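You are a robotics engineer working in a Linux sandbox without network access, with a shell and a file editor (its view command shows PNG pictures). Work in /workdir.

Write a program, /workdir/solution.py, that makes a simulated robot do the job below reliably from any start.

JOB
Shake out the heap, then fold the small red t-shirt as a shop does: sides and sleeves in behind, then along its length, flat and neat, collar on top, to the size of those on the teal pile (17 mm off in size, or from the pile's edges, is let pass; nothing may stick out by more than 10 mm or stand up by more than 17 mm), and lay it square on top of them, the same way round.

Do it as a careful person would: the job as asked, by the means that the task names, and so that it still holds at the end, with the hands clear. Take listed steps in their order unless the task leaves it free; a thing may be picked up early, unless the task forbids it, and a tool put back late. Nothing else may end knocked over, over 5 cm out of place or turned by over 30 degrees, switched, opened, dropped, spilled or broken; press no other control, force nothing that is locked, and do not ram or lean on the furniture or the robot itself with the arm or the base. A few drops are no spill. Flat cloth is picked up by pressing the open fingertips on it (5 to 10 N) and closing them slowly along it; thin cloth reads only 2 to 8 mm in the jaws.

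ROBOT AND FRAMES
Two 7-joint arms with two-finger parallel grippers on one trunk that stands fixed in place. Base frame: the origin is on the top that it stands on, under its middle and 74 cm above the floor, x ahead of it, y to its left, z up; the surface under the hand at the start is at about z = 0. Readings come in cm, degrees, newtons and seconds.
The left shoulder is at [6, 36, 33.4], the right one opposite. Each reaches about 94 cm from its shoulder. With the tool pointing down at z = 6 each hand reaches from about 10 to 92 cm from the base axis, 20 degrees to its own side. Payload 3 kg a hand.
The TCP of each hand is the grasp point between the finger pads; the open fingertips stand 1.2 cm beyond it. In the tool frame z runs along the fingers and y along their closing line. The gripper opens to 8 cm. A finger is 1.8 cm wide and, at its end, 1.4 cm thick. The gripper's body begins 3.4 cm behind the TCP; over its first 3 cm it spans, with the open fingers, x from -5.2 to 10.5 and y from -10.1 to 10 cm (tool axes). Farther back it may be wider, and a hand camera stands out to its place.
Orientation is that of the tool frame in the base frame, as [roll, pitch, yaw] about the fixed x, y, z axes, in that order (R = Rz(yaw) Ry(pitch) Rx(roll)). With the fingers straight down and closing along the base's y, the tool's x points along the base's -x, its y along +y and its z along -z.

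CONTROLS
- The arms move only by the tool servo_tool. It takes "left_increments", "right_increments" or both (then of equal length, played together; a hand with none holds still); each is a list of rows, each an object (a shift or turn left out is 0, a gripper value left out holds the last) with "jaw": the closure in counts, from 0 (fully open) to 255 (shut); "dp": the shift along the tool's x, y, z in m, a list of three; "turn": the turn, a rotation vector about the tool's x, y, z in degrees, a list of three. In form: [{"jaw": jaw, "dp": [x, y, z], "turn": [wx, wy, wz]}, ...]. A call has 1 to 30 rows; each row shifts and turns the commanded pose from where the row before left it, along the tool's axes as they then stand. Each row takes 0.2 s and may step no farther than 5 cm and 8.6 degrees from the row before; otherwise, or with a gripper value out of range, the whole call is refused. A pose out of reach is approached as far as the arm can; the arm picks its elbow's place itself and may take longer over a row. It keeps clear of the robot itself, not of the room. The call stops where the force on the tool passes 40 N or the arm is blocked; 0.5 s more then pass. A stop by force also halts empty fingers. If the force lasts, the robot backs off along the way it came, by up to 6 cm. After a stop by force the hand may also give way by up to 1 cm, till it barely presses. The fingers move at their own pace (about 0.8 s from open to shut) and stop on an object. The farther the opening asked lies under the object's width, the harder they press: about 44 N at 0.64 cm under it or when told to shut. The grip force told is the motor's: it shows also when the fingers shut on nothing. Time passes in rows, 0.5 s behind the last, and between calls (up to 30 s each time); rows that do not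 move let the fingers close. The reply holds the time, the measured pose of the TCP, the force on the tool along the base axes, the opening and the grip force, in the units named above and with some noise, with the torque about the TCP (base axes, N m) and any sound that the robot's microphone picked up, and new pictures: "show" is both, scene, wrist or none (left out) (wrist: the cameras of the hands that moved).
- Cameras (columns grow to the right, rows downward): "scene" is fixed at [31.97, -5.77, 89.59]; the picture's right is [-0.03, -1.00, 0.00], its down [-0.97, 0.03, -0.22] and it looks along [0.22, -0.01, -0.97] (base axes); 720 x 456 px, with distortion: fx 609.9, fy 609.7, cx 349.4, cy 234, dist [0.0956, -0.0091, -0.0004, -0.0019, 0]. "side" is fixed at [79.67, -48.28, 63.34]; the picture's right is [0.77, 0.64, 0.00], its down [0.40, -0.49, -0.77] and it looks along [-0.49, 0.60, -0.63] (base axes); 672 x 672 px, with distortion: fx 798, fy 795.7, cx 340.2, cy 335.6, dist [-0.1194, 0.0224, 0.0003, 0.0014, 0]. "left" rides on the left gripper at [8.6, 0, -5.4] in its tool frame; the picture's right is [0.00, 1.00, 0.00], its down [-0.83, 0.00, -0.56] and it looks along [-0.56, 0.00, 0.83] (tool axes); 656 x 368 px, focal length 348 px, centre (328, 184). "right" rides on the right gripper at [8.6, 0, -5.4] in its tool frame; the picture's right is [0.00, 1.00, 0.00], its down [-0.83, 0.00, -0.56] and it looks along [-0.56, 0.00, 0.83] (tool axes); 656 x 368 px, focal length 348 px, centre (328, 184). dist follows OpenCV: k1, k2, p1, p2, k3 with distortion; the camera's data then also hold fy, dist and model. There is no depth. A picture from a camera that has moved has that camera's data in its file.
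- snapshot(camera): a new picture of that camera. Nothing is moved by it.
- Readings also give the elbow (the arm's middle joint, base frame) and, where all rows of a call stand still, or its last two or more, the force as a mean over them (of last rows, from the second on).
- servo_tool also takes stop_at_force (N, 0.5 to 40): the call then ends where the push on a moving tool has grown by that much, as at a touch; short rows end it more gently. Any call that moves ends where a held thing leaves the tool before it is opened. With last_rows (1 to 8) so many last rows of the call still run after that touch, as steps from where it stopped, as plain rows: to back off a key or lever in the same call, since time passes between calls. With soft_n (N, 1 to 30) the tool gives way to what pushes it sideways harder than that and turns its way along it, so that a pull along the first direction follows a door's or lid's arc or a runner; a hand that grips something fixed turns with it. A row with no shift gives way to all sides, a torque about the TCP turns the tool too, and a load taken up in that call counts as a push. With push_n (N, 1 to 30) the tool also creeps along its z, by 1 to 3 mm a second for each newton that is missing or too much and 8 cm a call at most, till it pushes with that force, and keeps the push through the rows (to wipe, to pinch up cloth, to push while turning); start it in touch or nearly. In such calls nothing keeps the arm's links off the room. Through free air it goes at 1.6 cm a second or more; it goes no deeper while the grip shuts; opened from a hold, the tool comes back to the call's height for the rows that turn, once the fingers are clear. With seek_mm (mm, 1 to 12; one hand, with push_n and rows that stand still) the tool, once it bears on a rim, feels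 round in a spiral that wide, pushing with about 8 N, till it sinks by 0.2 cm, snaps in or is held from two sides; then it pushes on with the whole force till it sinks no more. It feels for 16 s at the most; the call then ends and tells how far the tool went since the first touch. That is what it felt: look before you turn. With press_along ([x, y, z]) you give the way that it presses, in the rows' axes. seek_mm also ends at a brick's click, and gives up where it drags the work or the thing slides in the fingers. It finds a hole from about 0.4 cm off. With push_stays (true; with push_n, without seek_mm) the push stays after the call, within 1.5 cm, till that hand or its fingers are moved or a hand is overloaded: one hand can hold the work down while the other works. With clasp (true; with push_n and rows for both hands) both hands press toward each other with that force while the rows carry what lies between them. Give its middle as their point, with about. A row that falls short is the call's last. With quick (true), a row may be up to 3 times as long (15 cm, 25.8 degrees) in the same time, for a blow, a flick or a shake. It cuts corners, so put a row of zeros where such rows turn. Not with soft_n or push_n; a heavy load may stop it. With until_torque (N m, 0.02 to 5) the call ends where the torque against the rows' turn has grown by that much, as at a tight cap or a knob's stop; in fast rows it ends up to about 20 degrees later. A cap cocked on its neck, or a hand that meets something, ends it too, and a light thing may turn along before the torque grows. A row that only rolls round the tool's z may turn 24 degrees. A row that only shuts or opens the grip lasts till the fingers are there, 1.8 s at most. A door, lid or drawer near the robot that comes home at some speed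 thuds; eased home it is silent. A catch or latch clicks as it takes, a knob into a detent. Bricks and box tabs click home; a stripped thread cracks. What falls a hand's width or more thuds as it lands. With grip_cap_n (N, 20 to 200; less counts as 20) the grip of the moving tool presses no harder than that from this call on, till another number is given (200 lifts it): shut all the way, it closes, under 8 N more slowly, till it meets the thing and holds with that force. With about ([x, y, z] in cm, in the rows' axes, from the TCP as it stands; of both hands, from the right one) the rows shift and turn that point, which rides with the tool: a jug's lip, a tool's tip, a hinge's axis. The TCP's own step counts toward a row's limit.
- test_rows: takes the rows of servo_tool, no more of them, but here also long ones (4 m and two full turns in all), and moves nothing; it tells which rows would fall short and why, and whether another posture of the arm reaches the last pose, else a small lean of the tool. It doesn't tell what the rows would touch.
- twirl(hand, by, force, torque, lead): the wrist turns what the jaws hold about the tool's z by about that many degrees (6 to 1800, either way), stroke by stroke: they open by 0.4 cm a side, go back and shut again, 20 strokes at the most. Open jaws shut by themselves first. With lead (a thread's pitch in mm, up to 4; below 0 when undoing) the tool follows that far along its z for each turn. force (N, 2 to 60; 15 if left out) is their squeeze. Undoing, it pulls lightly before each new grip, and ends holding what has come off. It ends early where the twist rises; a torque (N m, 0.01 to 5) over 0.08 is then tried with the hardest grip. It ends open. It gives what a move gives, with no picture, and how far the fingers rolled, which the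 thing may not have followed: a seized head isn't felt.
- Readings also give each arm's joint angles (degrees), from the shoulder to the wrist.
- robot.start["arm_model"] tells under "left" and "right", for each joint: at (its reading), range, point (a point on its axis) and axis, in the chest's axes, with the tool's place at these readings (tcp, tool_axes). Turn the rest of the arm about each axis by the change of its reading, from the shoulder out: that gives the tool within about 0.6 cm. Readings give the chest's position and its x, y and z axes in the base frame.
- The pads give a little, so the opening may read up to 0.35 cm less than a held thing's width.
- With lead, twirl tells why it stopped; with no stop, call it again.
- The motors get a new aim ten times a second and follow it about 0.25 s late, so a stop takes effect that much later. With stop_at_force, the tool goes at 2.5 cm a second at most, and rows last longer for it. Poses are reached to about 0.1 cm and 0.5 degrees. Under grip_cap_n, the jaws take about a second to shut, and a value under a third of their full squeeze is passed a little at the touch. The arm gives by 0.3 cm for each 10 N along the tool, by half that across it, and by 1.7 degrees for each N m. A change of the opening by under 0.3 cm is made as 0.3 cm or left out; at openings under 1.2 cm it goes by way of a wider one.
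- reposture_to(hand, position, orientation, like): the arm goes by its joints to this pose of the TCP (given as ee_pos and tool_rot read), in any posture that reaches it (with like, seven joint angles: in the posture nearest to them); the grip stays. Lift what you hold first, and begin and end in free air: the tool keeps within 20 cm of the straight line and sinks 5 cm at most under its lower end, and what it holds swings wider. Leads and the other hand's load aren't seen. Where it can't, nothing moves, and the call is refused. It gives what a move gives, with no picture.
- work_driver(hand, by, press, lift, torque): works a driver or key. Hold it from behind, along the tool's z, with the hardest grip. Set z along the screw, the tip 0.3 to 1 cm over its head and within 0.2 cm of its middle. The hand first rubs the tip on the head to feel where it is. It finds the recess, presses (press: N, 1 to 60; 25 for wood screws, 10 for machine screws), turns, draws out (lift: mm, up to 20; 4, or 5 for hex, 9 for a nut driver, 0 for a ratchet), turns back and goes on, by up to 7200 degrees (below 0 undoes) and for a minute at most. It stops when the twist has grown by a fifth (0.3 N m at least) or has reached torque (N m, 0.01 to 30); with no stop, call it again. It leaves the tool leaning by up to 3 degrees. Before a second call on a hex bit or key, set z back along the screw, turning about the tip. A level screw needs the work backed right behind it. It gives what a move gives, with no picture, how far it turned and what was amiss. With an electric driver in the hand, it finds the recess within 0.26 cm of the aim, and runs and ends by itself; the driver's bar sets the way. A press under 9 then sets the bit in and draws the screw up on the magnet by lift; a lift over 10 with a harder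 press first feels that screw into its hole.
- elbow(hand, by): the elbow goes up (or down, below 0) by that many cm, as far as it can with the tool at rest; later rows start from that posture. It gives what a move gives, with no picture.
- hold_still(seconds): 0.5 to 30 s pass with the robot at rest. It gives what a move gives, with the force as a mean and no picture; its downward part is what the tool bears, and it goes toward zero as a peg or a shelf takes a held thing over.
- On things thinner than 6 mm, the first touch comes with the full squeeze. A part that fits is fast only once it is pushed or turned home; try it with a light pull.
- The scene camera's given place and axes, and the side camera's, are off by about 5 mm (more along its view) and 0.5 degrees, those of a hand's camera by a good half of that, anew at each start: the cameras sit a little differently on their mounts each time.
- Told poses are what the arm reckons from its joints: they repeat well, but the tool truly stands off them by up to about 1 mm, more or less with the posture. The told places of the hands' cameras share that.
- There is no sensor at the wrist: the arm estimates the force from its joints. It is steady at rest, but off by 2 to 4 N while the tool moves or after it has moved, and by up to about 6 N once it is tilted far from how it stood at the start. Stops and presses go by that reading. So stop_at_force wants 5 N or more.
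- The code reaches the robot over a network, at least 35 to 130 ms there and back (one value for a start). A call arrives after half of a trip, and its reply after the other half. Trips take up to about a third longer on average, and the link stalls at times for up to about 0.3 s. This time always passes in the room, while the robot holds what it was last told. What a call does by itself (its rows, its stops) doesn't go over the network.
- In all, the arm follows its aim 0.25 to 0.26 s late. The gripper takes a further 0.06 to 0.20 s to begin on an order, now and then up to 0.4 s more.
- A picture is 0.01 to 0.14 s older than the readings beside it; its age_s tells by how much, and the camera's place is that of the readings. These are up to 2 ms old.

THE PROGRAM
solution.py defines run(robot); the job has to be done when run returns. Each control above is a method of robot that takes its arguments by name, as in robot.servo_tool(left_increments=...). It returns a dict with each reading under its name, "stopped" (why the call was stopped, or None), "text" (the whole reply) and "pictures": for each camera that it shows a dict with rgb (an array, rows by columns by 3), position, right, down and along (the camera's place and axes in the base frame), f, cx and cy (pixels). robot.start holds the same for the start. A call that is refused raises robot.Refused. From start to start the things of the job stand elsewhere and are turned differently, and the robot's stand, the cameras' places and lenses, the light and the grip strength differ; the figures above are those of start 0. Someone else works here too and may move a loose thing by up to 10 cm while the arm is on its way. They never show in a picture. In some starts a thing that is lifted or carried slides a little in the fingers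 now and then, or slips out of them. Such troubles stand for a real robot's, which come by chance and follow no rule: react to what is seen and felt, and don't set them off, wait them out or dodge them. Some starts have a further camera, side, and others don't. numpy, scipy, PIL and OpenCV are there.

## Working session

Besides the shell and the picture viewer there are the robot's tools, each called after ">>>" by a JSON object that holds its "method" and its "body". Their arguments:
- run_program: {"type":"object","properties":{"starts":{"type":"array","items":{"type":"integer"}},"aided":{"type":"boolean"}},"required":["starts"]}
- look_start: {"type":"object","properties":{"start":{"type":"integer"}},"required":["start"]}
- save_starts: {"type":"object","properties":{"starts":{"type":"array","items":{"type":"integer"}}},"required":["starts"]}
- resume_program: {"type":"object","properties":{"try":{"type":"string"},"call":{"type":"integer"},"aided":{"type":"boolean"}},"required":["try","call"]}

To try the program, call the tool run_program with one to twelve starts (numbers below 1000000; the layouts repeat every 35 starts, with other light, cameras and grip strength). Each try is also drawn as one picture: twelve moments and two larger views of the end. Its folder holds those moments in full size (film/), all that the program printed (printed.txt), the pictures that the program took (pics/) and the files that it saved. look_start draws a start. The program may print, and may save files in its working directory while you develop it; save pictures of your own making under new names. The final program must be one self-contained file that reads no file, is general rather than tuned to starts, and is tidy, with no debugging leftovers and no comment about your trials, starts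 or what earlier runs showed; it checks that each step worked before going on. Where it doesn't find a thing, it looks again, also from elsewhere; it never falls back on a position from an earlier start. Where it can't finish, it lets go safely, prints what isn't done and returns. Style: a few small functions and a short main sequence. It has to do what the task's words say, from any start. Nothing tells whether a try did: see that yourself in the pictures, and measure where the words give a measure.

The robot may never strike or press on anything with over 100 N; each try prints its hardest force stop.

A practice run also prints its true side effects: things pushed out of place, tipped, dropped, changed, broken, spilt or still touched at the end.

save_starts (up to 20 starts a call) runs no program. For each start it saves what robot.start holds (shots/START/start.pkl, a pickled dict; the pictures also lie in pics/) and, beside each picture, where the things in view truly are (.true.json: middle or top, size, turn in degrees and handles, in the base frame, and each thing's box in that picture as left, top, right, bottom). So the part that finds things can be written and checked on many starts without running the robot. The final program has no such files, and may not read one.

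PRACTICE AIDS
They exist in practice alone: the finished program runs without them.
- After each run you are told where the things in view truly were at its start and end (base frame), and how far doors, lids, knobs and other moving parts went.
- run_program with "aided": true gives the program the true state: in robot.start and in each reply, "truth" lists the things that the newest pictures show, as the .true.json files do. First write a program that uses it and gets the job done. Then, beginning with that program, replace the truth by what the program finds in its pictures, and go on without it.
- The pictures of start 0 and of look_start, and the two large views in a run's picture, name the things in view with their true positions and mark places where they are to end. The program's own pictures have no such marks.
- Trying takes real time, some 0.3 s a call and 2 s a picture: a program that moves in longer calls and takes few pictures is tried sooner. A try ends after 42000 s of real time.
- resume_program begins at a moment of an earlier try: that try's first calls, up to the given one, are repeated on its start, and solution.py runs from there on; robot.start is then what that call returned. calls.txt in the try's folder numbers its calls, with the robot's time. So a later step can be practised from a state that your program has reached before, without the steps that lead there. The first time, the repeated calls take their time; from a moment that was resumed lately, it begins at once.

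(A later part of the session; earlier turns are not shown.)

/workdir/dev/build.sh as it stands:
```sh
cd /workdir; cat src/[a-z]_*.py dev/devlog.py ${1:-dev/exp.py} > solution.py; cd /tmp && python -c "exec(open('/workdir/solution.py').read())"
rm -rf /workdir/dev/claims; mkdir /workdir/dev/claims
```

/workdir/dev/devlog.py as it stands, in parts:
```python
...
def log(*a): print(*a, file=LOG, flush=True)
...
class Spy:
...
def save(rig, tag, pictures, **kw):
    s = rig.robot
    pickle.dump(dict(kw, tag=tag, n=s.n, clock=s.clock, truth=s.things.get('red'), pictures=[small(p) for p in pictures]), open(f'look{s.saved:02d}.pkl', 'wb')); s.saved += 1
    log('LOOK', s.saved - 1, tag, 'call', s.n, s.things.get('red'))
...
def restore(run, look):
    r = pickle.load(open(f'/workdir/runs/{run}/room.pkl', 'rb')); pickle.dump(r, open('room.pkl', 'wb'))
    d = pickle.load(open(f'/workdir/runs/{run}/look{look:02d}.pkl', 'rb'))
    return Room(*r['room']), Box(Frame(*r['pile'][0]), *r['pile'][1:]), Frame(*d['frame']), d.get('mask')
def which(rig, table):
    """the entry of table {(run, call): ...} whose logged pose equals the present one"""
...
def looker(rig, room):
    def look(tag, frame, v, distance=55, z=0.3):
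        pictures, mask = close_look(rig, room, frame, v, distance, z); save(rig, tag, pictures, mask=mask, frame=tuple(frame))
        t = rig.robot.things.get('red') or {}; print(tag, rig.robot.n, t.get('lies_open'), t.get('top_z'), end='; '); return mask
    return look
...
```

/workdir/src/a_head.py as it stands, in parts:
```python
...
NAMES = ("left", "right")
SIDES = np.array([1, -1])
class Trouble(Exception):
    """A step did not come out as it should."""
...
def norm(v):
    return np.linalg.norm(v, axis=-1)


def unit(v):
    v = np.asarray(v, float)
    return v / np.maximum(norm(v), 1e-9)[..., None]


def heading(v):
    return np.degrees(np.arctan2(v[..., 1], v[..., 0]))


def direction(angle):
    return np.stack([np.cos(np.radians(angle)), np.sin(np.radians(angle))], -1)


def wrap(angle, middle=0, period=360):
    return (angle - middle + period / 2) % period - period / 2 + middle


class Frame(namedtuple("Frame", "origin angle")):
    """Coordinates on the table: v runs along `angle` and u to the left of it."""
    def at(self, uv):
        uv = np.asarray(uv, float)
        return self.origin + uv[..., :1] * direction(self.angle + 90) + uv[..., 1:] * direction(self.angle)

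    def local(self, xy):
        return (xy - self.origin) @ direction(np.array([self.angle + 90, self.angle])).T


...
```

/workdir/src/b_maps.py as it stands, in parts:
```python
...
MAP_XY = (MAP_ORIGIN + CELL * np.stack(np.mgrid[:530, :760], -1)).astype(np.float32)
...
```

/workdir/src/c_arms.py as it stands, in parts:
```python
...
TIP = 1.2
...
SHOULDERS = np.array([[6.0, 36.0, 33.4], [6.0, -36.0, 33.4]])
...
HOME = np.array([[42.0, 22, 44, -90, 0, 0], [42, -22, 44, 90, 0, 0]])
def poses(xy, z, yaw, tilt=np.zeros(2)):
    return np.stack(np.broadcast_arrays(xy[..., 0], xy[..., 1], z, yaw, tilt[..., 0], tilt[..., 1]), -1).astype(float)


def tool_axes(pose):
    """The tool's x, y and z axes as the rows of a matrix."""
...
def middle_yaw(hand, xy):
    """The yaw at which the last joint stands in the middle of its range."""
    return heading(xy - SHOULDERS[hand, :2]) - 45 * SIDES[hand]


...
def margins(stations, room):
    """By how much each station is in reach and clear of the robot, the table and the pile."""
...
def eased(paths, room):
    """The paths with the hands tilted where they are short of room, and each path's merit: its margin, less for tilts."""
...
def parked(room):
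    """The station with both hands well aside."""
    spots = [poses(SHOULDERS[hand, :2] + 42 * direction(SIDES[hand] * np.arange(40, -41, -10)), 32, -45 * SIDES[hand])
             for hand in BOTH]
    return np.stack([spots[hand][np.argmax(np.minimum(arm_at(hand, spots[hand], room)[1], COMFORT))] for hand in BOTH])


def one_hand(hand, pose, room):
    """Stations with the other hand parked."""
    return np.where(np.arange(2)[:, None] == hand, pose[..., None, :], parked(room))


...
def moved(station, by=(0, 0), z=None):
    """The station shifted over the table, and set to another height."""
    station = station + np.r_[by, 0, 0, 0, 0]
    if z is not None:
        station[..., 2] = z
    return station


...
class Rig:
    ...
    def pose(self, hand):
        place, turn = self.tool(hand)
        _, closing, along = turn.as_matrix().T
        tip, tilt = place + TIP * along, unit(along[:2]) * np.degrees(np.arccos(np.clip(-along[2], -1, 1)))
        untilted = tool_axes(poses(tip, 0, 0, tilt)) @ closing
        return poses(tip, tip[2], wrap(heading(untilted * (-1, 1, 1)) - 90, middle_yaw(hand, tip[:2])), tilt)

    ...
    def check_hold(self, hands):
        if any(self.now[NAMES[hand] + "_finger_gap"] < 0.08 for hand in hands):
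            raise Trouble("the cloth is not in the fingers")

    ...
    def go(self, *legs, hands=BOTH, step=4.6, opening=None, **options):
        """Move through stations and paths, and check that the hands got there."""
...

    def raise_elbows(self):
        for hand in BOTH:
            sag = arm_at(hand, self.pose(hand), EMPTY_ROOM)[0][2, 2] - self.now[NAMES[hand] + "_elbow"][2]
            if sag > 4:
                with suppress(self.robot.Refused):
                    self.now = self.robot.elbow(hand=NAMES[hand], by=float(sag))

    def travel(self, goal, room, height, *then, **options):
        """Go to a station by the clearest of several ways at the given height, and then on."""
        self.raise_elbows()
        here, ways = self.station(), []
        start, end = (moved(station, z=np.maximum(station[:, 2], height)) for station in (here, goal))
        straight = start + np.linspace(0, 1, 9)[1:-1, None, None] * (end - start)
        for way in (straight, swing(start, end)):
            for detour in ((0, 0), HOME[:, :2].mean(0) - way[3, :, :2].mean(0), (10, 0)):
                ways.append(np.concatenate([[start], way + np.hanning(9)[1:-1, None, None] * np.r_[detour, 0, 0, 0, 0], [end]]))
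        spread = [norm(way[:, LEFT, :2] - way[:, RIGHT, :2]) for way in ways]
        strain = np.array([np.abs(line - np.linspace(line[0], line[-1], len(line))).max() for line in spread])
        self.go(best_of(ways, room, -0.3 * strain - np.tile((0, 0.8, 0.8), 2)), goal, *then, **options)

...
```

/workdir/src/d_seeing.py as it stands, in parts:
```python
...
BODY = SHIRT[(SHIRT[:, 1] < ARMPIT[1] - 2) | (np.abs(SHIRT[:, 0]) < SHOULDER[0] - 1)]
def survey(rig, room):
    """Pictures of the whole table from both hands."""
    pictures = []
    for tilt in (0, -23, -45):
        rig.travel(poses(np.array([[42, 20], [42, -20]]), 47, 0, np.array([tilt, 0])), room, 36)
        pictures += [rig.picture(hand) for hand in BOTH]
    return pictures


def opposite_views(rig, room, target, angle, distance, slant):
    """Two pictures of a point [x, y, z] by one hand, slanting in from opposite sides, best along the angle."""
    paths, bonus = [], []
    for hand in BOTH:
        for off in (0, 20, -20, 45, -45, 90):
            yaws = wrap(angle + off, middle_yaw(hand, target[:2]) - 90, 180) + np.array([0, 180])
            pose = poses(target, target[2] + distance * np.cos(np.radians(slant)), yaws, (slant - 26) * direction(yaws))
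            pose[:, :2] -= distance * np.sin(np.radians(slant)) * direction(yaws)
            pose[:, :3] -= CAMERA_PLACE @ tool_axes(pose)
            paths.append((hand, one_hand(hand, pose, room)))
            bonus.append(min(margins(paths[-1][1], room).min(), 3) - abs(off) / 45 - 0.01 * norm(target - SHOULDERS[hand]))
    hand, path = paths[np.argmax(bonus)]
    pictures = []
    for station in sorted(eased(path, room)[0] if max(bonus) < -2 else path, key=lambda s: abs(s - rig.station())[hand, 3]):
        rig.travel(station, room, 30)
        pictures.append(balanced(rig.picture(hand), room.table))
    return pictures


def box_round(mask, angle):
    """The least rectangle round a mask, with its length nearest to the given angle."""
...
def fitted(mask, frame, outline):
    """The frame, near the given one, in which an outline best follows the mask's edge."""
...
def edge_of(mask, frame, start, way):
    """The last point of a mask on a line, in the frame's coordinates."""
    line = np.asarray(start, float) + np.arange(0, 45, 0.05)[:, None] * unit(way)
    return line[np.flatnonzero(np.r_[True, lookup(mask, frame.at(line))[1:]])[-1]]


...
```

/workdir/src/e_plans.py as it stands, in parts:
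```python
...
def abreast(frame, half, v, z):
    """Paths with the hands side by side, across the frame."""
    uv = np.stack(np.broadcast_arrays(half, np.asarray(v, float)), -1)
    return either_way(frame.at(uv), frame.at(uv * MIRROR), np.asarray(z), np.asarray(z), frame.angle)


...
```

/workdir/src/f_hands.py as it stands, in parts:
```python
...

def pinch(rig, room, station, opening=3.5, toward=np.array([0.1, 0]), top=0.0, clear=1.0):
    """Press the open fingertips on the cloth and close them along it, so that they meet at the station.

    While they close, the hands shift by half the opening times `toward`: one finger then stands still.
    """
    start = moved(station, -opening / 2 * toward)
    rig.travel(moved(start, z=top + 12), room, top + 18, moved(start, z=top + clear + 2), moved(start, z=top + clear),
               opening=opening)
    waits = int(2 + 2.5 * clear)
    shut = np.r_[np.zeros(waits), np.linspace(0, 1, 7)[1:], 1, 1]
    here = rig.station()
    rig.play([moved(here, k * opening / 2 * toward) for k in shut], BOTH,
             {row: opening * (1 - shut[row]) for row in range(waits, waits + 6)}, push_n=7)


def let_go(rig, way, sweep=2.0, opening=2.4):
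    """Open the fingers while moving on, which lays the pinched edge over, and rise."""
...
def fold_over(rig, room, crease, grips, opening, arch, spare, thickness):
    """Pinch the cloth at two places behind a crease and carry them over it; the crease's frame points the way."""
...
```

```bash
cd /workdir; python - <<'E'
p='src/c_arms.py'; s=open(p).read()
a=s.index("    def raise_elbows(self):"); b=s.index("    def travel(self")
s=s[:a]+'''    def reposture(self, hand, pose):
        """Take one hand to a pose by the joints, with the elbow up."""
        axes, bearing = tool_axes(pose), heading(pose[:2] - SHOULDERS[hand, :2])
        self.now = self.robot.reposture_to(
            hand=NAMES[hand], position=(pose[:3] - TIP * axes[2]).tolist(),
            orientation=Rotation.from_matrix(axes.T).as_euler("xyz", degrees=True).tolist(),
            like=[float(angle) for angle in (-SIDES[hand] * bearing, 0, 0, 125, 0, 55, SIDES[hand] * (pose[3] - bearing))])
        if self.now["stopped"]:
            raise Trouble("a move was cut short: %s" % self.now["stopped"])

    def jump(self, goal, room):
        """Take the empty hands to a station in free air, one after the other."""
        here = self.station()
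        if here[:, 2].min() < 16:
            raised = moved(here, z=np.maximum(here[:, 2], 18))
            raised[:, :2] += 4 * unit(HOME[:, :2] - here[:, :2])
            with suppress(Trouble):
                self.go(eased(raised[None], room)[0])
        halfway = margins(np.where(np.eye(2, dtype=bool)[..., None], goal, self.station()), room)
        first, aside = np.argmax(halfway), parked(room)
        plans = [[(hand, goal), (1 - hand, goal)] for hand in (first, 1 - first) if halfway[hand] > -3]
        plans += [[(1 - hand, aside), (hand, goal), (1 - hand, goal)] for hand in (first, 1 - first)]
        plans += [[(first, HOME), (1 - first, aside), (first, goal), (1 - first, goal)]]
        for plan in plans:
            with suppress(self.robot.Refused):
                for hand, station in plan:
                    if np.abs(self.pose(hand) - station[hand]).max() > 2:
                        self.reposture(hand, station[hand])
                return
        raise Trouble("the arms find no way to the next place")

'''+s[b:]
s=s.replace("        self.raise_elbows()\n","")
open(p,'w').write(s)
p='src/d_seeing.py'; s=open(p).read()
s=s.replace("        rig.travel(poses(np.array([[42, 20], [42, -20]]), 47, 0, np.array([tilt, 0])), room, 36)","        rig.jump(poses(np.array([[42, 20], [42, -20]]), 47, 0, np.array([tilt, 0])), room)")
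s=s.replace("        rig.travel(station, room, 30)","        rig.jump(station, room)")
open(p,'w').write(s)
p='src/f_hands.py'; s=open(p).read()
s=s.replace('''    rig.travel(moved(start, z=top + 12), room, top + 18, moved(start, z=top + clear + 2), moved(start, z=top + clear),
               opening=opening)
''','''    hover(rig, room, moved(start, z=top + clear), opening)
''')
s=s.replace('''def pinch(''','''def hover(rig, room, station, opening):
    """Bring the empty hands down to a station from above."""
    above, apart = moved(station, z=station[:, 2] + 15), station[:, :2] - station[::-1, :2]
    above[:, :2] += np.clip(30 - norm(apart), 0, 4)[:, None] * unit(apart)
    rig.jump(eased(above[None], room)[0][0], room)
    rig.go(moved(station, z=station[:, 2] + 3), station, opening=opening)


def pinch(''')
open(p,'w').write(s)
E
cat > dev/e16.py <<'E'
def side_grips(mask, frame, side, bite=2.2, cuff_v=None):
    uv = frame.local(MAP_XY[mask]); cuff = uv[np.argmax(side * uv[:, 0] + 0.15 * uv[:, 1])]
    if cuff_v: cuff = edge_of(mask, frame, (0, cuff_v), (side, 0))
    hem_v = edge_of(mask, frame, (side * 12, 10), (0, -1))[1] + 1.3
    grips = np.array([edge_of(mask, frame, (0, hem_v + 1), (side, 0)) - (side * bite, 1), cuff - (side * 2.6, 0)]); log('GRIPS', grips)
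    return grips
def wipe(rig, room, a, b, z, hand=None):
    """one hand, shut, from a to b"""
    xy = a + np.array([0, 0.5, 1])[:, None] * (b - a); paths = []; hands = []
    for h in BOTH:
        for turn in (0, 180):
            paths.append(one_hand(h, poses(xy, z, wrap(heading(b - a) + turn, middle_yaw(h, xy[1]))), room)); hands.append(h)
    paths, merits = eased(np.array(paths), room); k = merits.argmax(); log('WIPE', merits)
    hover(rig, room, paths[k, 0], 0)
    end = paths[k, -1].copy(); end[hands[k], 2] += 8
    rig.go(paths[k, 1:], end, hands=(hands[k],), step=1.2)
def finish(rig, room, pile, look, frame, mask, P):
    top = 4.2
    L = frame.local(MAP_XY[mask])[:, 1].max()
    ends = np.array([edge_of(mask, frame, (side * 6.5, 10), (0, -1)) for side in SIDES]); log('ENDS', ends, L)
    fold_over(rig, room, Frame(frame.at((0, L - 22)), frame.angle), frame.at(ends + (0, 2.4)), 3.6, 0.6, -1.0, P['lz'])
    mask = look('length', frame, 31, 42, 0.8)
    box = box_round(mask, frame.angle); log('BOX', box); f = box.frame
    print('packet', rig.robot.n, round(box.width, 1), round(box.length, 1), end='; ')
    ends = np.array([edge_of(mask, f, (side * 6.5, 0), (0, -1)) for side in SIDES]); v = ends[:, 1].mean() + P['tbite']; hang = box.length / 2 - v
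    target = Frame(pile.frame.origin, pile.frame.angle + 180)
    lift = abreast(f, 6.5, v + hang * np.array([0, 0.1, 0.5, 0.9, 1]), np.array([1, 4, 0.6 * hang, hang, hang + 9]))
    put = abreast(target, 6.5, -v - np.array([hang + 3, hang + 3, hang / 2 + 3, 3, 0]), top + np.array([hang + 5, hang + 1, hang / 2 + 1, 2.6, 1.6]))
    (lift, m1), (put, m2) = eased(lift, room), eased(put, room); way = np.minimum(m1, m2).argmax(); log('TRANSFER', m1, m2)
    pinch(rig, room, lift[way, 0], P['tbite'] + 1.5, direction(f.angle), 1.0, 1.5); rig.check_hold(BOTH)
    rig.go(lift[way, 1:], step=2.5); rig.check_hold(BOTH)
    rig.travel(put[way, 0], room, hang + 9, step=3); rig.go(put[way, 1:], step=1.6); rig.check_hold(BOTH)
    let_go(rig, direction(target.angle), 0.5, 4)
    look('pile', target, 0, 42, top + 0.6)
    save(rig, 'slant', opposite_views(rig, room, np.r_[target.origin, top], target.angle + 45, 36, 50), frame=tuple(target))
def experiment(rig):
    run, call = which(rig, [('012_start11', 43), ('012_start0', 43), ('012_start1', 42)])
    room, pile, frame, mask = restore(run, 1); look = looker(rig, room)
    frame = fitted(mask, frame, BODY); log('FRAME', frame)
    for k, side in enumerate(SIDES):
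        fold_over(rig, room, Frame(frame.at((side * 9.2, 0)), frame.angle - 90 * side), frame.at(side_grips(mask, frame, side)), 3.2, 0.75, 0.4, 1.2 + 0.4 * k)
        look(f'side{side}', frame, 30, 42)
        wipe(rig, room, frame.at((side * 7.5, 32)), frame.at((-side * 7, 31)), 1.3 + 0.6 * k)
        mask = look(f'wipe{side}', frame, 21, 60)
    finish(rig, room, pile, look, frame, mask, dict(lz=2.2, tbite=3))
E
sh dev/build.sh dev/e16.py; cat dev/fake.py
```

```text
"""Kinematic stand-in that replays saved pictures: catches coding errors before a run."""
import sys,pickle,os,numpy as np
from scipy.spatial.transform import Rotation
class Fake:
    class Refused(Exception): pass
    def __init__(s,k):
        s.start=pickle.load(open(f'/workdir/shots/{k}/start.pkl','rb')); s.d=pickle.load(open(f'/workdir/data/s{k}.pkl','rb')); s.start['truth']=s.d['start']
        s.now={k:v for k,v in s.start.items() if k!='pictures'}
    def servo_tool(s,**kw):
        r=dict(s.now); r['stopped']=None
        for h in ('left','right'):
            p=np.array(r[h+'_ee_pos'],float); R=Rotation.from_euler('xyz',r[h+'_tool_rot'],degrees=True); rows=kw.get(h+'_increments',[]); assert len(rows)<=30
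            for row in rows:
                k=3 if kw.get('quick') else 1
                assert np.linalg.norm(row['dp'])<=0.05*k and np.linalg.norm(row['turn'])<=8.6*k,(row,np.linalg.norm(row['turn']))
                p=p+R.apply(row['dp'])*100; R=R*Rotation.from_rotvec(row['turn'],degrees=True)
                if 'jaw' in row: r[h+'_finger_gap']=max(8*(1-row['jaw']/255),0.3)
                if 'stop_at_force' in kw and p[2]<5.9 and p[1]>5 and len(kw)==2 and r[h+'_finger_gap']<1: r['stopped']='touch'; break
            r[h+'_ee_pos']=p.tolist(); r[h+'_tool_rot']=R.as_euler('xyz',degrees=True).tolist()
        r['clock']=round(r['clock']+0.5+0.2*len(kw.get('left_increments') or kw.get('right_increments')),1); s.now=r; return r
    def snapshot(s,camera):
        p=np.array(s.now[camera+'_ee_pos']); R=Rotation.from_euler('xyz',s.now[camera+'_tool_rot'],degrees=True)
        c=p+R.apply([8.6,0,-5.4]); a=R.apply([-0.56,0,0.83])
        return dict(pictures={camera:min(s.d['views'],key=lambda v:np.linalg.norm(v['position']-c)+30*np.linalg.norm(v['along']-a))},truth=s.d['start'])
os.chdir('/tmp'); G={}; exec(compile(open('/workdir/solution.py').read(),'/workdir/solution.py','exec'),G)
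for k in sys.argv[1:]: G['run'](Fake(int(k))); print()
```

>>> {"method": "resume_program", "body": {"try": "012_start11", "call": 43, "aided": true}}

```text
start 11: the program ran to its end; ended at 320 s after 75 calls; force stops 0; side effects: none; picture: runs/016_start11/film.png
truly, at the start (base frame, cm): small red t-shirt middle [53.8, -6.5, 3.1], its own corners (two of the hem, then the upper outer ends) [[57.0, -5.3, 0.8], [54.4, -4.7, 0.1], [47.8, 1.9, 0.1], [56.8, -16.4, 0.2]], the middle of its top edge [49.5, -8.4, 0.2], 21% lying open; folded teal t-shirt middle [57.7, 28.2, 3.6], turned 86.0 degrees; folded teal t-shirt middle [56.5, 27.8, 1.5], turned 84.0 degrees; t-shirt tray middle [57.2, 27.8, 0.5], turned 85.0 degrees
truly, at the end (base frame, cm): small red t-shirt middle [57.5, 27.6, 5.9], its own corners (two of the hem, then the upper outer ends) [[47.6, 20.1, 5.0], [48.0, 34.3, 4.8], [53.0, 22.7, 6.9], [57.2, 31.6, 6.4]], the middle of its top edge [47.3, 26.6, 3.9], 28% lying open; folded teal t-shirt middle [59.8, 27.8, 3.6], turned 88.0 degrees; folded teal t-shirt middle [58.5, 27.2, 1.5], turned 86.0 degrees; t-shirt tray middle [57.5, 27.8, 0.5], turned 85.0 degrees
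side1 12 0.71 3.1; wipe1 22 0.7 2.4; side-1 34 0.52 3.8; wipe-1 44 0.51 2.6; length 57 0.26 3.7; packet 57 18.5 22.4; pile 71 0.28 8.0;
```

```bash
cd /workdir; r=$(ls runs | tail -1); cut -c1-270 runs/$r/log.txt | grep -v "^LOOK" | head -70; python dev/v.py ${r%%_*} ${r##*start} tags=side,wipe,length,pile n=3 S=9 "u=(-26,26)" "v=(-12,46)"
```

```text
WHICH [(np.float64(0.1958604927940833), '012_start11', 43), (np.float64(23.098401393613024), '012_start1', 42), (np.float64(161.5872688509034), '012_start0', 43)]
FRAME Frame(origin=array([21.01,  6.36]), angle=np.float64(-29.600150714914687))
GRIPS [[13.75  1.3 ]
 [17.7  29.18]]
#1 real 3 clk 123.7 l [38.2, 62.9, 32.1, -45.0, 0.2, 0.1] F[2.1, 0.9, 1.6] g2.44 r [57.6, 8.1, 16.0, 150.4, -8.9, 4.8] F[1.1, -0.1, -0.3] g2.44 None ['hand', 'position', 'orientation', 'like'] 0 repos J [83, 37, -129, 140, 30, 68, -110] [37, 35, 2, 92, 10, 58, -118] E [
#2 real 3 clk 128.5 l [28.0, 19.7, 16.0, -29.8, -8.8, 14.9] F[0.8, -1.5, 0.6] g2.44 r [57.6, 8.0, 16.0, 150.4, -8.5, 5.1] F[-0.8, 0.4, -0.6] g2.44 None ['hand', 'position', 'orientation', 'like'] 0 repos J [56, -23, -18, 166, -15, 54, 21] [37, 35, 2, 92, 10, 57, -118] E
#3 real 3 clk 130.1 l [29.8, 19.1, 1.0, -29.3, -8.6, 4.9] F[0.8, -1.3, 2.1] g3.25 r [55.9, 8.6, 1.0, 150.3, -8.8, 4.8] F[-0.8, -0.2, -0.1] g3.22 None [] 4 servo J [54, 14, -12, 165, 24, 12, -12] [38, 49, 2, 93, 11, 43, -119] E [16, 25, 62] [29, -18, 48]
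#4 real 19 clk 133.2 l [28.9, 17.7, 0.4, -29.4, -8.4, 4.6] F[1.3, 1.6, 5.5] g0.22 r [55.1, 7.4, 0.5, 150.4, -8.6, 4.8] F[0.8, 1.0, 5.4] g0.48 None ['push_n'] 12 servo J [54, 15, -9, 164, 27, 11, -11] [37, 47, 3, 96, 11, 41, -120] E [17, 24, 62] [29, -18, 49]
#5 real 25 clk 136.8 l [24.6, 10.0, 1.0, -29.7, 0.0, 0.0] F[1.5, 0.2, 3.5] g0.22 r [46.8, -7.1, 1.1, 150.3, -0.0, 0.1] F[0.8, -0.1, 3.7] g0.45 None [] 15 servo J [58, 16, 3, 166, 23, -2, 8] [39, 28, -3, 135, 6, 17, -119] E [15, 22, 62] [23, -22, 57]
#6 real 17 clk 139.3 l [22.6, 6.8, 10.0, -29.7, 0.0, 0.2] F[0.3, -1.2, 0.5] g2.41 r [44.9, -10.5, 9.9, 150.3, 0.0, 0.1] F[-0.7, -0.2, -0.9] g2.46 None [] 9 servo J [83, -7, -26, 167, -9, 19, 37] [38, 10, -4, 144, 2, 25, -118] E [10, 33, 66] [17, -28, 63]
#7 real 2 clk 140.3 l [25.8, 9.3, 18.0, -29.7, -0.1, 0.0] F[-3.0, -1.6, 0.9] g2.41 r [44.0, -14.4, 18.0, 150.2, 0.0, 0.1] F[-0.2, 1.4, 0.4] g2.46 None [] 2 servo J [77, -26, -27, 166, -19, 39, 37] [35, -5, -6, 149, -1, 37, -120] E [8, 44, 65] [11, -34, 66]
#8 real 3 clk 144.4 l [38.2, 63.0, 32.0, -44.8, -0.1, -0.1] F[1.8, -2.0, 3.2] g2.41 r [44.0, -14.3, 18.0, 150.2, -0.0, -0.0] F[-0.6, 1.0, 0.5] g2.46 None ['hand', 'position', 'orientation', 'like'] 0 repos J [-38, -22, -2, 142, -1, 60, -84] [35, -5, -6, 148, -1, 37, -12
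#9 real 1 clk 145.8 l [38.2, 63.0, 32.0, -44.7, -0.2, -0.1] F[1.9, -1.9, 3.4] g2.41 r [51.7, -11.1, 32.6, 150.2, 6.7, -4.1] F[0.8, 0.0, 2.3] g2.46 None ['hand', 'position', 'orientation', 'like'] 0 repos J [-38, -22, -2, 142, -1, 60, -84] [25, -7, 5, 127, -8, 57, -116] 
#11 real 3 clk 150.9 l [38.2, 63.0, 32.0, -44.7, -0.2, -0.1] F[1.7, -1.8, 3.2] g2.41 r [42.4, -5.8, 32.5, -29.4, -7.0, 3.7] F[0.0, -0.6, 0.1] g2.46 None ['hand', 'position', 'orientation', 'like'] 0 repos J [-38, -22, -2, 142, -1, 60, -84] [33, -11, 4, 130, 9, 65, 62] E
WIPE [ 4.    0.12 -1.58  4.  ]
#13 real 2 clk 154.9 l [38.2, 63.0, 32.0, -44.7, -0.2, -0.1] F[1.9, -1.8, 3.1] g2.41 r [47.3, -43.3, 47.0, 45.0, 0.1, 0.4] F[1.5, -0.3, 0.9] g2.46 None ['hand', 'position', 'orientation', 'like'] 0 repos J [-38, -22, -2, 142, -1, 60, -84] [-9, -25, -1, 122, 0, 83, -55] 
#14 real 2 clk 158.1 l [52.6, -2.9, 16.3, -123.3, 0.0, 0.2] F[1.5, 0.4, 2.2] g2.41 r [47.3, -43.3, 47.0, 45.0, -0.0, 0.3] F[0.5, -0.8, 0.7] g2.46 None ['hand', 'position', 'orientation', 'like'] 0 repos J [38, 21, 2, 114, -1, 45, -82] [-9, -25, -1, 122, 0, 83, -55] E [2
#15 real 2 clk 159.5 l [52.6, -3.0, 1.3, -123.7, 0.0, -0.1] F[0.5, 0.0, 2.3] g0.0 r [47.4, -43.3, 32.0, 45.0, 0.0, -0.3] F[-0.4, -1.4, 1.3] g0.0 None [] 4 servo J [39, 39, 1, 113, -2, 29, -83] [-9, -22, -1, 142, -1, 60, -54] E [26, 19, 53] [2, -36, 66]
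#16 real 19 clk 163.9 l [44.4, -14.9, 9.2, -123.7, 0.1, -0.1] F[0.9, 0.6, -0.1] g0.0 r [47.4, -43.3, 32.0, 45.0, 0.0, -0.3] F[-0.3, -1.6, 1.3] g0.0 None [] 19 servo J [51, 33, 2, 108, -2, 39, -70] [-8, -22, -1, 142, -1, 60, -54] E [21, 17, 55] [2, -36, 66]
#17 real 1 clk 165.2 l [44.2, -10.9, 18.0, -123.7, 0.1, -0.2] F[0.1, -1.0, 0.1] g0.0 r [46.4, -39.5, 32.0, 45.0, 0.1, -0.4] F[-0.2, -1.0, 0.7] g0.0 None [] 3 servo J [48, 19, 3, 115, -1, 46, -72] [-6, -25, 2, 144, 0, 60, -50] E [18, 22, 60] [0, -35, 66]
#18 real 2 clk 168.6 l [38.1, 63.0, 32.0, -44.8, -0.1, 0.1] F[1.2, -1.7, 1.0] g0.0 r [46.4, -39.5, 32.0, 45.0, 0.0, -0.3] F[-0.9, -0.9, 1.3] g0.0 None ['hand', 'position', 'orientation', 'like'] 0 repos J [-38, -22, -2, 142, -1, 60, -84] [-6, -25, 2, 144, 0, 61, -50] E 
#19 real 3 clk 172.6 l [38.2, 63.0, 32.0, -44.9, -0.1, 0.1] F[1.1, -1.7, 1.1] g0.0 r [29.8, 1.4, 49.6, -29.5, -6.9, 4.0] F[1.6, -0.6, 0.0] g0.0 None ['hand', 'position', 'orientation', 'like'] 0 repos J [-38, -22, -2, 142, -1, 60, -84] [57, -20, -2, 114, 7, 87, 84] E [2
#21 real 3 clk 178.2 l [38.2, 63.0, 32.0, -44.9, -0.1, 0.1] F[1.0, -1.8, 1.0] g0.0 r [48.8, -9.5, 49.6, 150.3, 6.9, -4.1] F[0.7, -1.3, 0.8] g0.0 None ['hand', 'position', 'orientation', 'like'] 0 repos J [-38, -22, -2, 142, -1, 60, -84] [22, -13, 12, 108, -5, 81, -117] 
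GRIPS [[-13.85   1.6 ]
 [-17.69  29.  ]]
#23 real 2 clk 181.1 l [38.2, 63.0, 32.0, -44.9, -0.1, 0.1] F[0.9, -1.8, 1.1] g0.0 r [38.5, -26.2, 16.0, 150.5, 0.3, -0.1] F[0.4, -0.6, 0.6] g0.0 None ['hand', 'position', 'orientation', 'like'] 0 repos J [-38, -22, -2, 142, -1, 60, -84] [49, -22, -38, 166, -24, 35, -11
#24 real 2 clk 184.9 l [12.9, -6.4, 16.0, -29.4, -21.6, 12.3] F[2.0, -2.3, -0.4] g0.0 r [38.5, -26.2, 16.0, 150.4, 0.1, -0.2] F[0.3, -0.7, 0.5] g0.0 None ['hand', 'position', 'orientation', 'like'] 0 repos J [64, 5, 11, 137, 19, 58, 32] [49, -22, -37, 166, -24, 35, -117
#25 real 3 clk 186.7 l [14.7, -7.9, 1.0, -29.6, -4.7, 2.6] F[0.6, 0.1, 0.7] g3.19 r [36.7, -24.6, 1.1, 150.5, -0.1, 0.3] F[-0.4, -1.0, 1.0] g3.19 None [] 4 servo J [70, 24, 7, 142, 4, 17, 44] [41, 18, -8, 161, 56, 3, -172] E [12, 16, 59] [20, -25, 61]
#26 real 21 clk 189.7 l [15.5, -6.5, 0.4, -29.7, -4.5, 2.4] F[0.1, -3.2, 7.6] g0.25 r [37.5, -23.3, 0.4, 150.4, 0.0, 0.4] F[-1.8, -1.7, 8.2] g0.31 None ['push_n'] 12 servo J [69, 24, 7, 144, 4, 15, 42] [42, 20, -7, 158, 56, 3, -171] E [12, 16, 59] [20, -25, 60]
#27 real 28 clk 193.5 l [20.0, 1.4, 1.5, -29.5, 0.1, 0.0] F[0.8, -0.9, 1.1] g0.25 r [45.7, -8.9, 1.4, 150.4, -0.1, -0.4] F[0.3, -0.8, 1.4] g0.31 None [] 16 servo J [67, 18, 0, 158, -2, 4, 40] [64, 29, -24, 137, 35, 20, -141] E [13, 20, 61] [19, -18, 57]
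#28 real 18 clk 195.9 l [21.9, 4.7, 10.5, -29.5, 0.2, -0.1] F[1.0, -0.7, -0.7] g2.44 r [47.5, -5.6, 10.3, 150.4, -0.1, -0.3] F[-0.1, -1.4, -0.4] g2.38 None [] 9 servo J [61, -5, 3, 165, 0, 20, 34] [74, 20, -36, 134, 22, 32, -129] E [8, 31, 66] [15, -21, 61]
#29 real 4 clk 197.1 l [24.9, 7.3, 18.0, -29.5, 0.1, -0.2] F[0.2, 0.3, 2.5] g2.44 r [46.3, -9.4, 18.0, 150.3, -0.1, -0.3] F[0.3, -0.9, -0.2] g2.38 None [] 2 servo J [57, -22, -1, 165, 0, 36, 28] [78, 2, -44, 140, 2, 39, -118] E [4, 39, 66] [13, -30, 65]
#30 real 2 clk 200.7 l [38.2, 63.0, 32.0, -45.0, 0.1, -0.1] F[-1.3, -2.2, 0.4] g2.44 r [46.3, -9.4, 18.0, 150.3, -0.1, -0.4] F[0.3, -0.8, 0.0] g2.38 None ['hand', 'position', 'orientation', 'like'] 0 repos J [-38, -22, -2, 142, -1, 60, -85] [78, 2, -44, 140, 2, 39, -118
#31 real 2 clk 203.0 l [38.2, 63.0, 32.0, -45.0, -0.0, -0.0] F[-1.3, -2.2, 0.5] g2.44 r [51.7, -11.1, 32.5, 150.5, 6.9, -4.0] F[0.5, 0.9, 0.2] g2.38 None ['hand', 'position', 'orientation', 'like'] 0 repos J [-38, -22, -2, 142, -1, 60, -84] [25, -7, 6, 127, -8, 56, -116
#33 real 3 clk 208.2 l [38.2, 63.0, 32.0, -45.0, -0.0, -0.0] F[-1.2, -2.2, 0.5] g2.44 r [42.4, -5.8, 32.5, -29.5, -6.9, 4.0] F[1.6, -1.3, 0.1] g2.38 None ['hand', 'position', 'orientation', 'like'] 0 repos J [-38, -22, -2, 142, -1, 60, -84] [33, -11, 4, 130, 9, 65, 62] 
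WIPE [-1.47  4.    4.   -3.45]
#35 real 2 clk 212.2 l [38.2, 63.0, 32.0, -45.0, -0.0, -0.0] F[-1.2, -2.1, 0.5] g2.44 r [47.6, -45.9, 47.1, 45.1, -0.1, -0.1] F[0.6, 0.0, 0.3] g2.38 None ['hand', 'position', 'orientation', 'like'] 0 repos J [-38, -22, -2, 142, -1, 60, -84] [-12, -24, -1, 121, 0, 83, -5
#36 real 3 clk 215.6 l [44.9, -13.4, 16.9, -115.7, 0.0, 0.3] F[0.1, 0.8, 0.4] g2.44 r [47.5, -45.9, 47.0, 45.0, -0.1, -0.1] F[1.2, 0.0, -0.3] g2.38 None ['hand', 'position', 'orientation', 'like'] 0 repos J [50, 24, 2, 109, -1, 47, -63] [-12, -24, -1, 121, 0, 83, -58] E
#37 real 4 clk 217.2 l [45.1, -16.0, 1.9, -115.6, -0.2, -0.2] F[-0.2, -2.6, 2.1] g0.0 r [47.4, -43.2, 32.0, 45.1, -0.1, -0.1] F[1.0, 0.1, 1.8] g0.0 None [] 4 servo J [50, 43, 2, 102, -2, 35, -61] [-10, -22, 0, 142, 0, 60, -55] E [23, 14, 51] [2, -35, 66]
#38 real 24 clk 221.6 l [51.4, -2.9, 9.9, -115.7, 0.2, 0.0] F[0.1, 1.9, 1.2] g0.0 r [47.4, -43.2, 32.0, 45.1, -0.1, -0.1] F[1.0, 0.0, 1.8] g0.0 None [] 19 servo J [38, 27, 2, 117, -2, 36, -74] [-10, -22, 0, 142, 0, 60, -55] E [23, 22, 58] [2, -35, 66]
#39 real 1 clk 222.7 l [50.0, 0.9, 17.9, -115.7, 0.3, -0.1] F[1.4, -2.4, 0.3] g0.0 r [46.4, -39.3, 32.0, 45.1, -0.1, -0.2] F[-0.8, -1.1, 0.4] g0.0 None [] 2 servo J [36, 13, 3, 124, -1, 43, -76] [-8, -25, 3, 144, 1, 61, -51] E [18, 27, 62] [0, -35, 66]
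#40 real 2 clk 225.8 l [38.1, 63.0, 32.1, -44.9, 0.2, 0.1] F[0.2, 1.1, 0.9] g0.0 r [46.4, -39.4, 32.0, 45.1, -0.1, -0.1] F[1.1, -1.1, 0.9] g0.0 None ['hand', 'position', 'orientation', 'like'] 0 repos J [-38, -22, -2, 142, -1, 60, -84] [-8, -25, 3, 144, 2, 61, -51] E [2
#41 real 3 clk 229.8 l [38.2, 63.0, 32.0, -44.9, 0.2, 0.1] F[0.2, 1.2, 0.7] g0.0 r [29.7, 1.4, 49.7, -29.5, -6.9, 3.6] F[0.6, -0.3, -0.7] g0.0 None ['hand', 'position', 'orientation', 'like'] 0 repos J [-38, -22, -2, 142, -1, 60, -84] [57, -20, -3, 114, 7, 87, 84] E [2,
#43 real 4 clk 235.4 l [38.2, 63.0, 32.0, -44.9, 0.2, 0.1] F[0.1, 1.0, 0.9] g0.0 r [48.8, -9.4, 49.6, 150.5, 6.9, -3.8] F[0.9, -1.5, -0.5] g0.0 None ['hand', 'position', 'orientation', 'like'] 0 repos J [-38, -22, -2, 142, -1, 60, -84] [22, -13, 12, 108, -4, 81, -117] E
ENDS [[ 6.5  -0.15]
 [-6.5  -1.  ]] 42.30690338799666
#45 real 2 clk 238.9 l [38.2, 63.0, 32.0, -44.9, 0.2, 0.1] F[0.1, 1.0, 0.9] g0.0 r [15.3, -2.5, 15.9, 60.3, -13.3, 4.9] F[0.3, -0.3, 1.6] g0.0 None ['hand', 'position', 'orientation', 'like'] 0 repos J [-38, -22, -2, 142, -1, 60, -84] [44, -18, 29, 163, 38, 39, -20] E [
#46 real 2 clk 241.1 l [26.8, 15.2, 16.0, -119.8, -5.8, 6.9] F[0.8, -0.8, 4.1] g0.0 r [15.3, -2.5, 16.0, 60.4, -13.3, 4.9] F[0.7, -0.4, 1.7] g0.0 None ['hand', 'position', 'orientation', 'like'] 0 repos J [11, -28, 40, 167, 24, 47, -92] [44, -18, 29, 163, 38, 39, -20] E
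#47 real 4 clk 243.2 l [24.5, 11.8, 1.1, -119.4, -1.1, -1.7] F[0.4, 1.0, 2.3] g3.61 r [17.4, 0.9, 1.1, 60.5, 5.8, 10.5] F[1.0, -1.8, 1.2] g3.61 None [] 4 servo J [40, 16, -2, 166, -49, -3, -32] [82, 22, -8, 161, 1, -15, 15] E [19, 25, 61] [10, -17, 60]
#48 real 25 clk 246.2 l [26.1, 10.9, 0.6, -119.4, -1.0, -1.7] F[-1.4, 2.1, 5.9] g0.39 r [19.1, 0.3, 0.7, 60.4, 6.0, 10.8] F[-2.8, -0.2, 5.9] g0.42 None ['push_n'] 12 servo J [37, 19, 1, 163, -48, -2, -33] [79, 24, -7, 161, -2, -17, 14] E [20, 25, 61] [11, -17, 59]
#49 real 67 clk 252.9 l [57.6, -7.0, 4.9, -119.8, -5.9, -10.6] F[0.3, -0.4, 0.2] g0.28 r [51.8, -18.7, 4.9, 60.4, 6.0, 10.3] F[1.1, -0.7, 0.1] g0.42 None [] 30 servo J [1, 53, 41, 98, -30, 41, -67] [56, 25, -30, 138, 64, 20, -92] E [35, 30, 47] [20, -22, 59]
#50 real 20 clk 253.9 l [58.4, -7.4, 2.0, -119.1, -6.1, -10.2] F[-0.1, -1.5, 3.8] g0.28 r [52.8, -19.2, 2.2, 60.4, 5.9, 10.2] F[1.4, 0.0, 1.7] g0.42 None [] 2 servo J [1, 59, 43, 93, -36, 43, -64] [52, 30, -26, 135, 70, 20, -97] E [36, 30, 44] [23, -21, 57]
#51 real 39 clk 256.3 l [61.7, -9.3, 11.1, -119.7, -6.3, -10.0] F[-0.1, -0.4, 1.4] g2.38 r [56.1, -21.0, 11.2, 60.4, 5.8, 10.3] F[0.6, -1.9, -0.1] g2.44 None [] 9 servo J [-1, 58, 51, 84, -37, 56, -65] [59, 20, -41, 136, 47, 28, -81] E [36, 30, 46] [19, -25, 61]
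#52 real 1 clk 257.4 l [59.6, -5.8, 18.0, -119.6, -6.0, -10.2] F[1.8, -2.0, 0.4] g2.38 r [52.1, -21.4, 17.9, 60.3, 6.0, 10.3] F[-0.4, -1.1, 1.2] g2.44 None [] 2 servo J [-10, 48, 57, 95, -32, 57, -66] [70, -1, -53, 146, 16, 27, -57] E [33, 34, 51] [14, -34, 65]
#53 real 2 clk 260.9 l [38.3, 63.0, 32.0, -44.9, -0.3, -0.0] F[0.9, -1.5, 0.6] g2.38 r [52.1, -21.4, 17.9, 60.3, 5.8, 10.2] F[-0.1, -1.2, 1.2] g2.44 None ['hand', 'position', 'orientation', 'like'] 0 repos J [-38, -22, -2, 142, -1, 60, -84] [70, -1, -53, 146, 16, 27, -5
#54 real 2 clk 263.4 l [38.3, 63.0, 32.0, -44.9, -0.2, 0.1] F[0.9, -1.5, 0.8] g2.38 r [52.6, -11.6, 33.0, 150.6, 6.9, -3.8] F[-0.2, -0.6, -0.2] g2.44 None ['hand', 'position', 'orientation', 'like'] 0 repos J [-38, -22, -2, 142, -1, 60, -84] [24, -6, 6, 126, -7, 57, -11
#56 real 3 clk 268.6 l [38.3, 63.0, 32.0, -44.9, -0.2, 0.1] F[0.8, -1.4, 0.7] g2.38 r [43.3, -6.3, 33.0, -29.6, -7.1, 3.8] F[0.0, -0.1, 0.5] g2.44 None ['hand', 'position', 'orientation', 'like'] 0 repos J [-38, -22, -2, 142, -1, 60, -84] [34, -10, 2, 128, 8, 66, 62] E 
BOX Box(frame=Frame(origin=array([ 49.15, -10.22]), angle=np.float64(-30.100150714914687)), width=np.float64(18.50627107641953), length=np.float64(22.443902970409642))
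TRANSFER [ 3.76 -7.07] [  1.87 -17.01]
#58 real 3 clk 272.6 l [38.3, 63.0, 32.0, -44.9, -0.2, 0.1] F[0.9, -1.4, 0.7] g2.38 r [35.0, -14.2, 17.5, 60.0, -4.1, 10.5] F[0.5, -0.9, 0.3] g2.44 None ['hand', 'position', 'orientation', 'like'] 0 repos J [-38, -22, -2, 142, -1, 60, -84] [5, -20, 32, 162, 36, 38, -54]
#59 real 2 clk 275.9 l [45.6, 4.0, 17.5, -119.8, -6.0, -10.4] F[1.5, -1.0, 2.1] g2.38 r [35.1, -14.2, 17.5, 60.0, -4.1, 10.5] F[0.2, -1.0, 0.8] g2.44 None ['hand', 'position', 'orientation', 'like'] 0 repos J [24, 6, 12, 136, 17, 39, -97] [5, -20, 32, 162, 36, 38, -54] 
#60 real 6 clk 277.3 l [43.5, 0.4, 2.5, -120.4, -6.1, -10.4] F[0.2, 0.2, 1.9] g4.48 r [37.2, -10.7, 2.5, 59.9, 6.1, 10.2] F[-1.1, -1.2, 1.2] g4.45 None [] 4 servo J [27, 28, 14, 133, 16, 18, -96] [19, 20, 21, 159, 17, -10, -39] E [25, 24, 57] [22, -27, 60]
#61 real 57 clk 280.6 l [45.4, -0.8, 1.4, -120.3, -6.1, -10.4] F[0.0, -0.3, 4.6] g0.62 r [39.2, -11.7, 1.4, 60.0, 6.2, 10.3] F[0.3, -1.1, 4.1] g0.67 None ['push_n'] 13 servo J [28, 32, 13, 128, 15, 19, -95] [17, 23, 20, 157, 15, -10, -41] E [26, 23, 56] [24, -28, 59]
#62 real 43 clk 284.0 l [62.1, -10.3, 28.0, -120.3, -6.1, -10.3] F[0.8, -0.2, -0.4] g0.59 r [55.6, -21.6, 28.0, 59.8, 5.9, 10.5] F[0.8, -0.8, -0.1] g0.45 None [] 14 servo J [29, 34, 11, 77, 6, 68, -85] [-12, -7, 26, 135, 17, 45, -57] E [27, 23, 55] [10, -33, 66]
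#63 real 41 clk 288.8 l [44.1, 35.1, 28.3, -92.7, -0.4, -12.0] F[0.6, -1.0, 1.5] g0.56 r [43.7, 22.2, 28.3, 87.4, 0.7, 11.9] F[-0.2, 1.0, -0.3] g0.42 None [] 17 servo J [6, -27, -10, 151, 9, 56, -100] [22, 27, 40, 98, -14, 52, -23] E [-1, 38, 65] [23, -24, 59]
#64 real 53 clk 293.6 l [66.0, 34.3, 5.9, -92.3, -0.7, -12.0] F[-3.1, -0.3, 4.3] g0.62 r [65.5, 21.4, 6.1, 87.5, 9.1, 16.7] F[-2.6, 0.5, 5.8] g0.42 None [] 21 servo J [7, 33, -7, 114, 27, 37, -114] [27, 66, 25, 64, -24, 37, -36] E [30, 34, 55] [33, -18, 39]
#65 real 32 clk 296.8 l [68.6, 34.2, 14.7, -92.2, -0.7, -12.0] F[-0.2, -0.2, -0.2] g3.98 r [68.0, 21.3, 14.7, 87.6, 9.2, 16.8] F[0.1, -1.2, 0.4] g3.95 None [] 9 servo J [8, 27, -10, 109, 22, 48, -108] [26, 62, 27, 58, -22, 47, -39] E [27, 34, 58] [32, -19, 42]
#66 real 1 clk 298.6 l [65.0, 32.6, 18.0, -92.2, -0.8, -12.0] F[-0.6, 0.3, 2.0] g3.98 r [66.0, 17.8, 17.9, 87.6, 9.2, 16.8] F[0.5, 1.3, 0.9] g3.95 None [] 2 servo J [11, 18, -11, 117, 21, 48, -106] [19, 51, 30, 75, -23, 42, -37] E [24, 34, 61] [32, -22, 48]
#67 real 2 clk 301.5 l [65.0, 32.6, 18.0, -92.2, -0.8, -12.0] F[-0.5, 0.4, 2.6] g3.98 r [47.3, -43.3, 32.0, 45.0, 0.3, -0.0] F[1.6, 0.1, 1.0] g3.95 None ['hand', 'position', 'orientation', 'like'] 0 repos J [11, 18, -11, 116, 21, 48, -106] [-8, -22, -2, 142, -1, 60, -54
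#68 real 3 clk 304.9 l [52.6, 28.4, 37.0, -2.6, -8.0, 0.4] F[-0.5, -0.3, 0.9] g3.98 r [47.4, -43.3, 32.0, 45.0, 0.2, -0.1] F[1.5, 0.6, 0.9] g3.95 None ['hand', 'position', 'orientation', 'like'] 0 repos J [8, -10, 1, 121, 1, 77, 6] [-8, -22, -2, 142, -1, 60, -54] E [9, 
```

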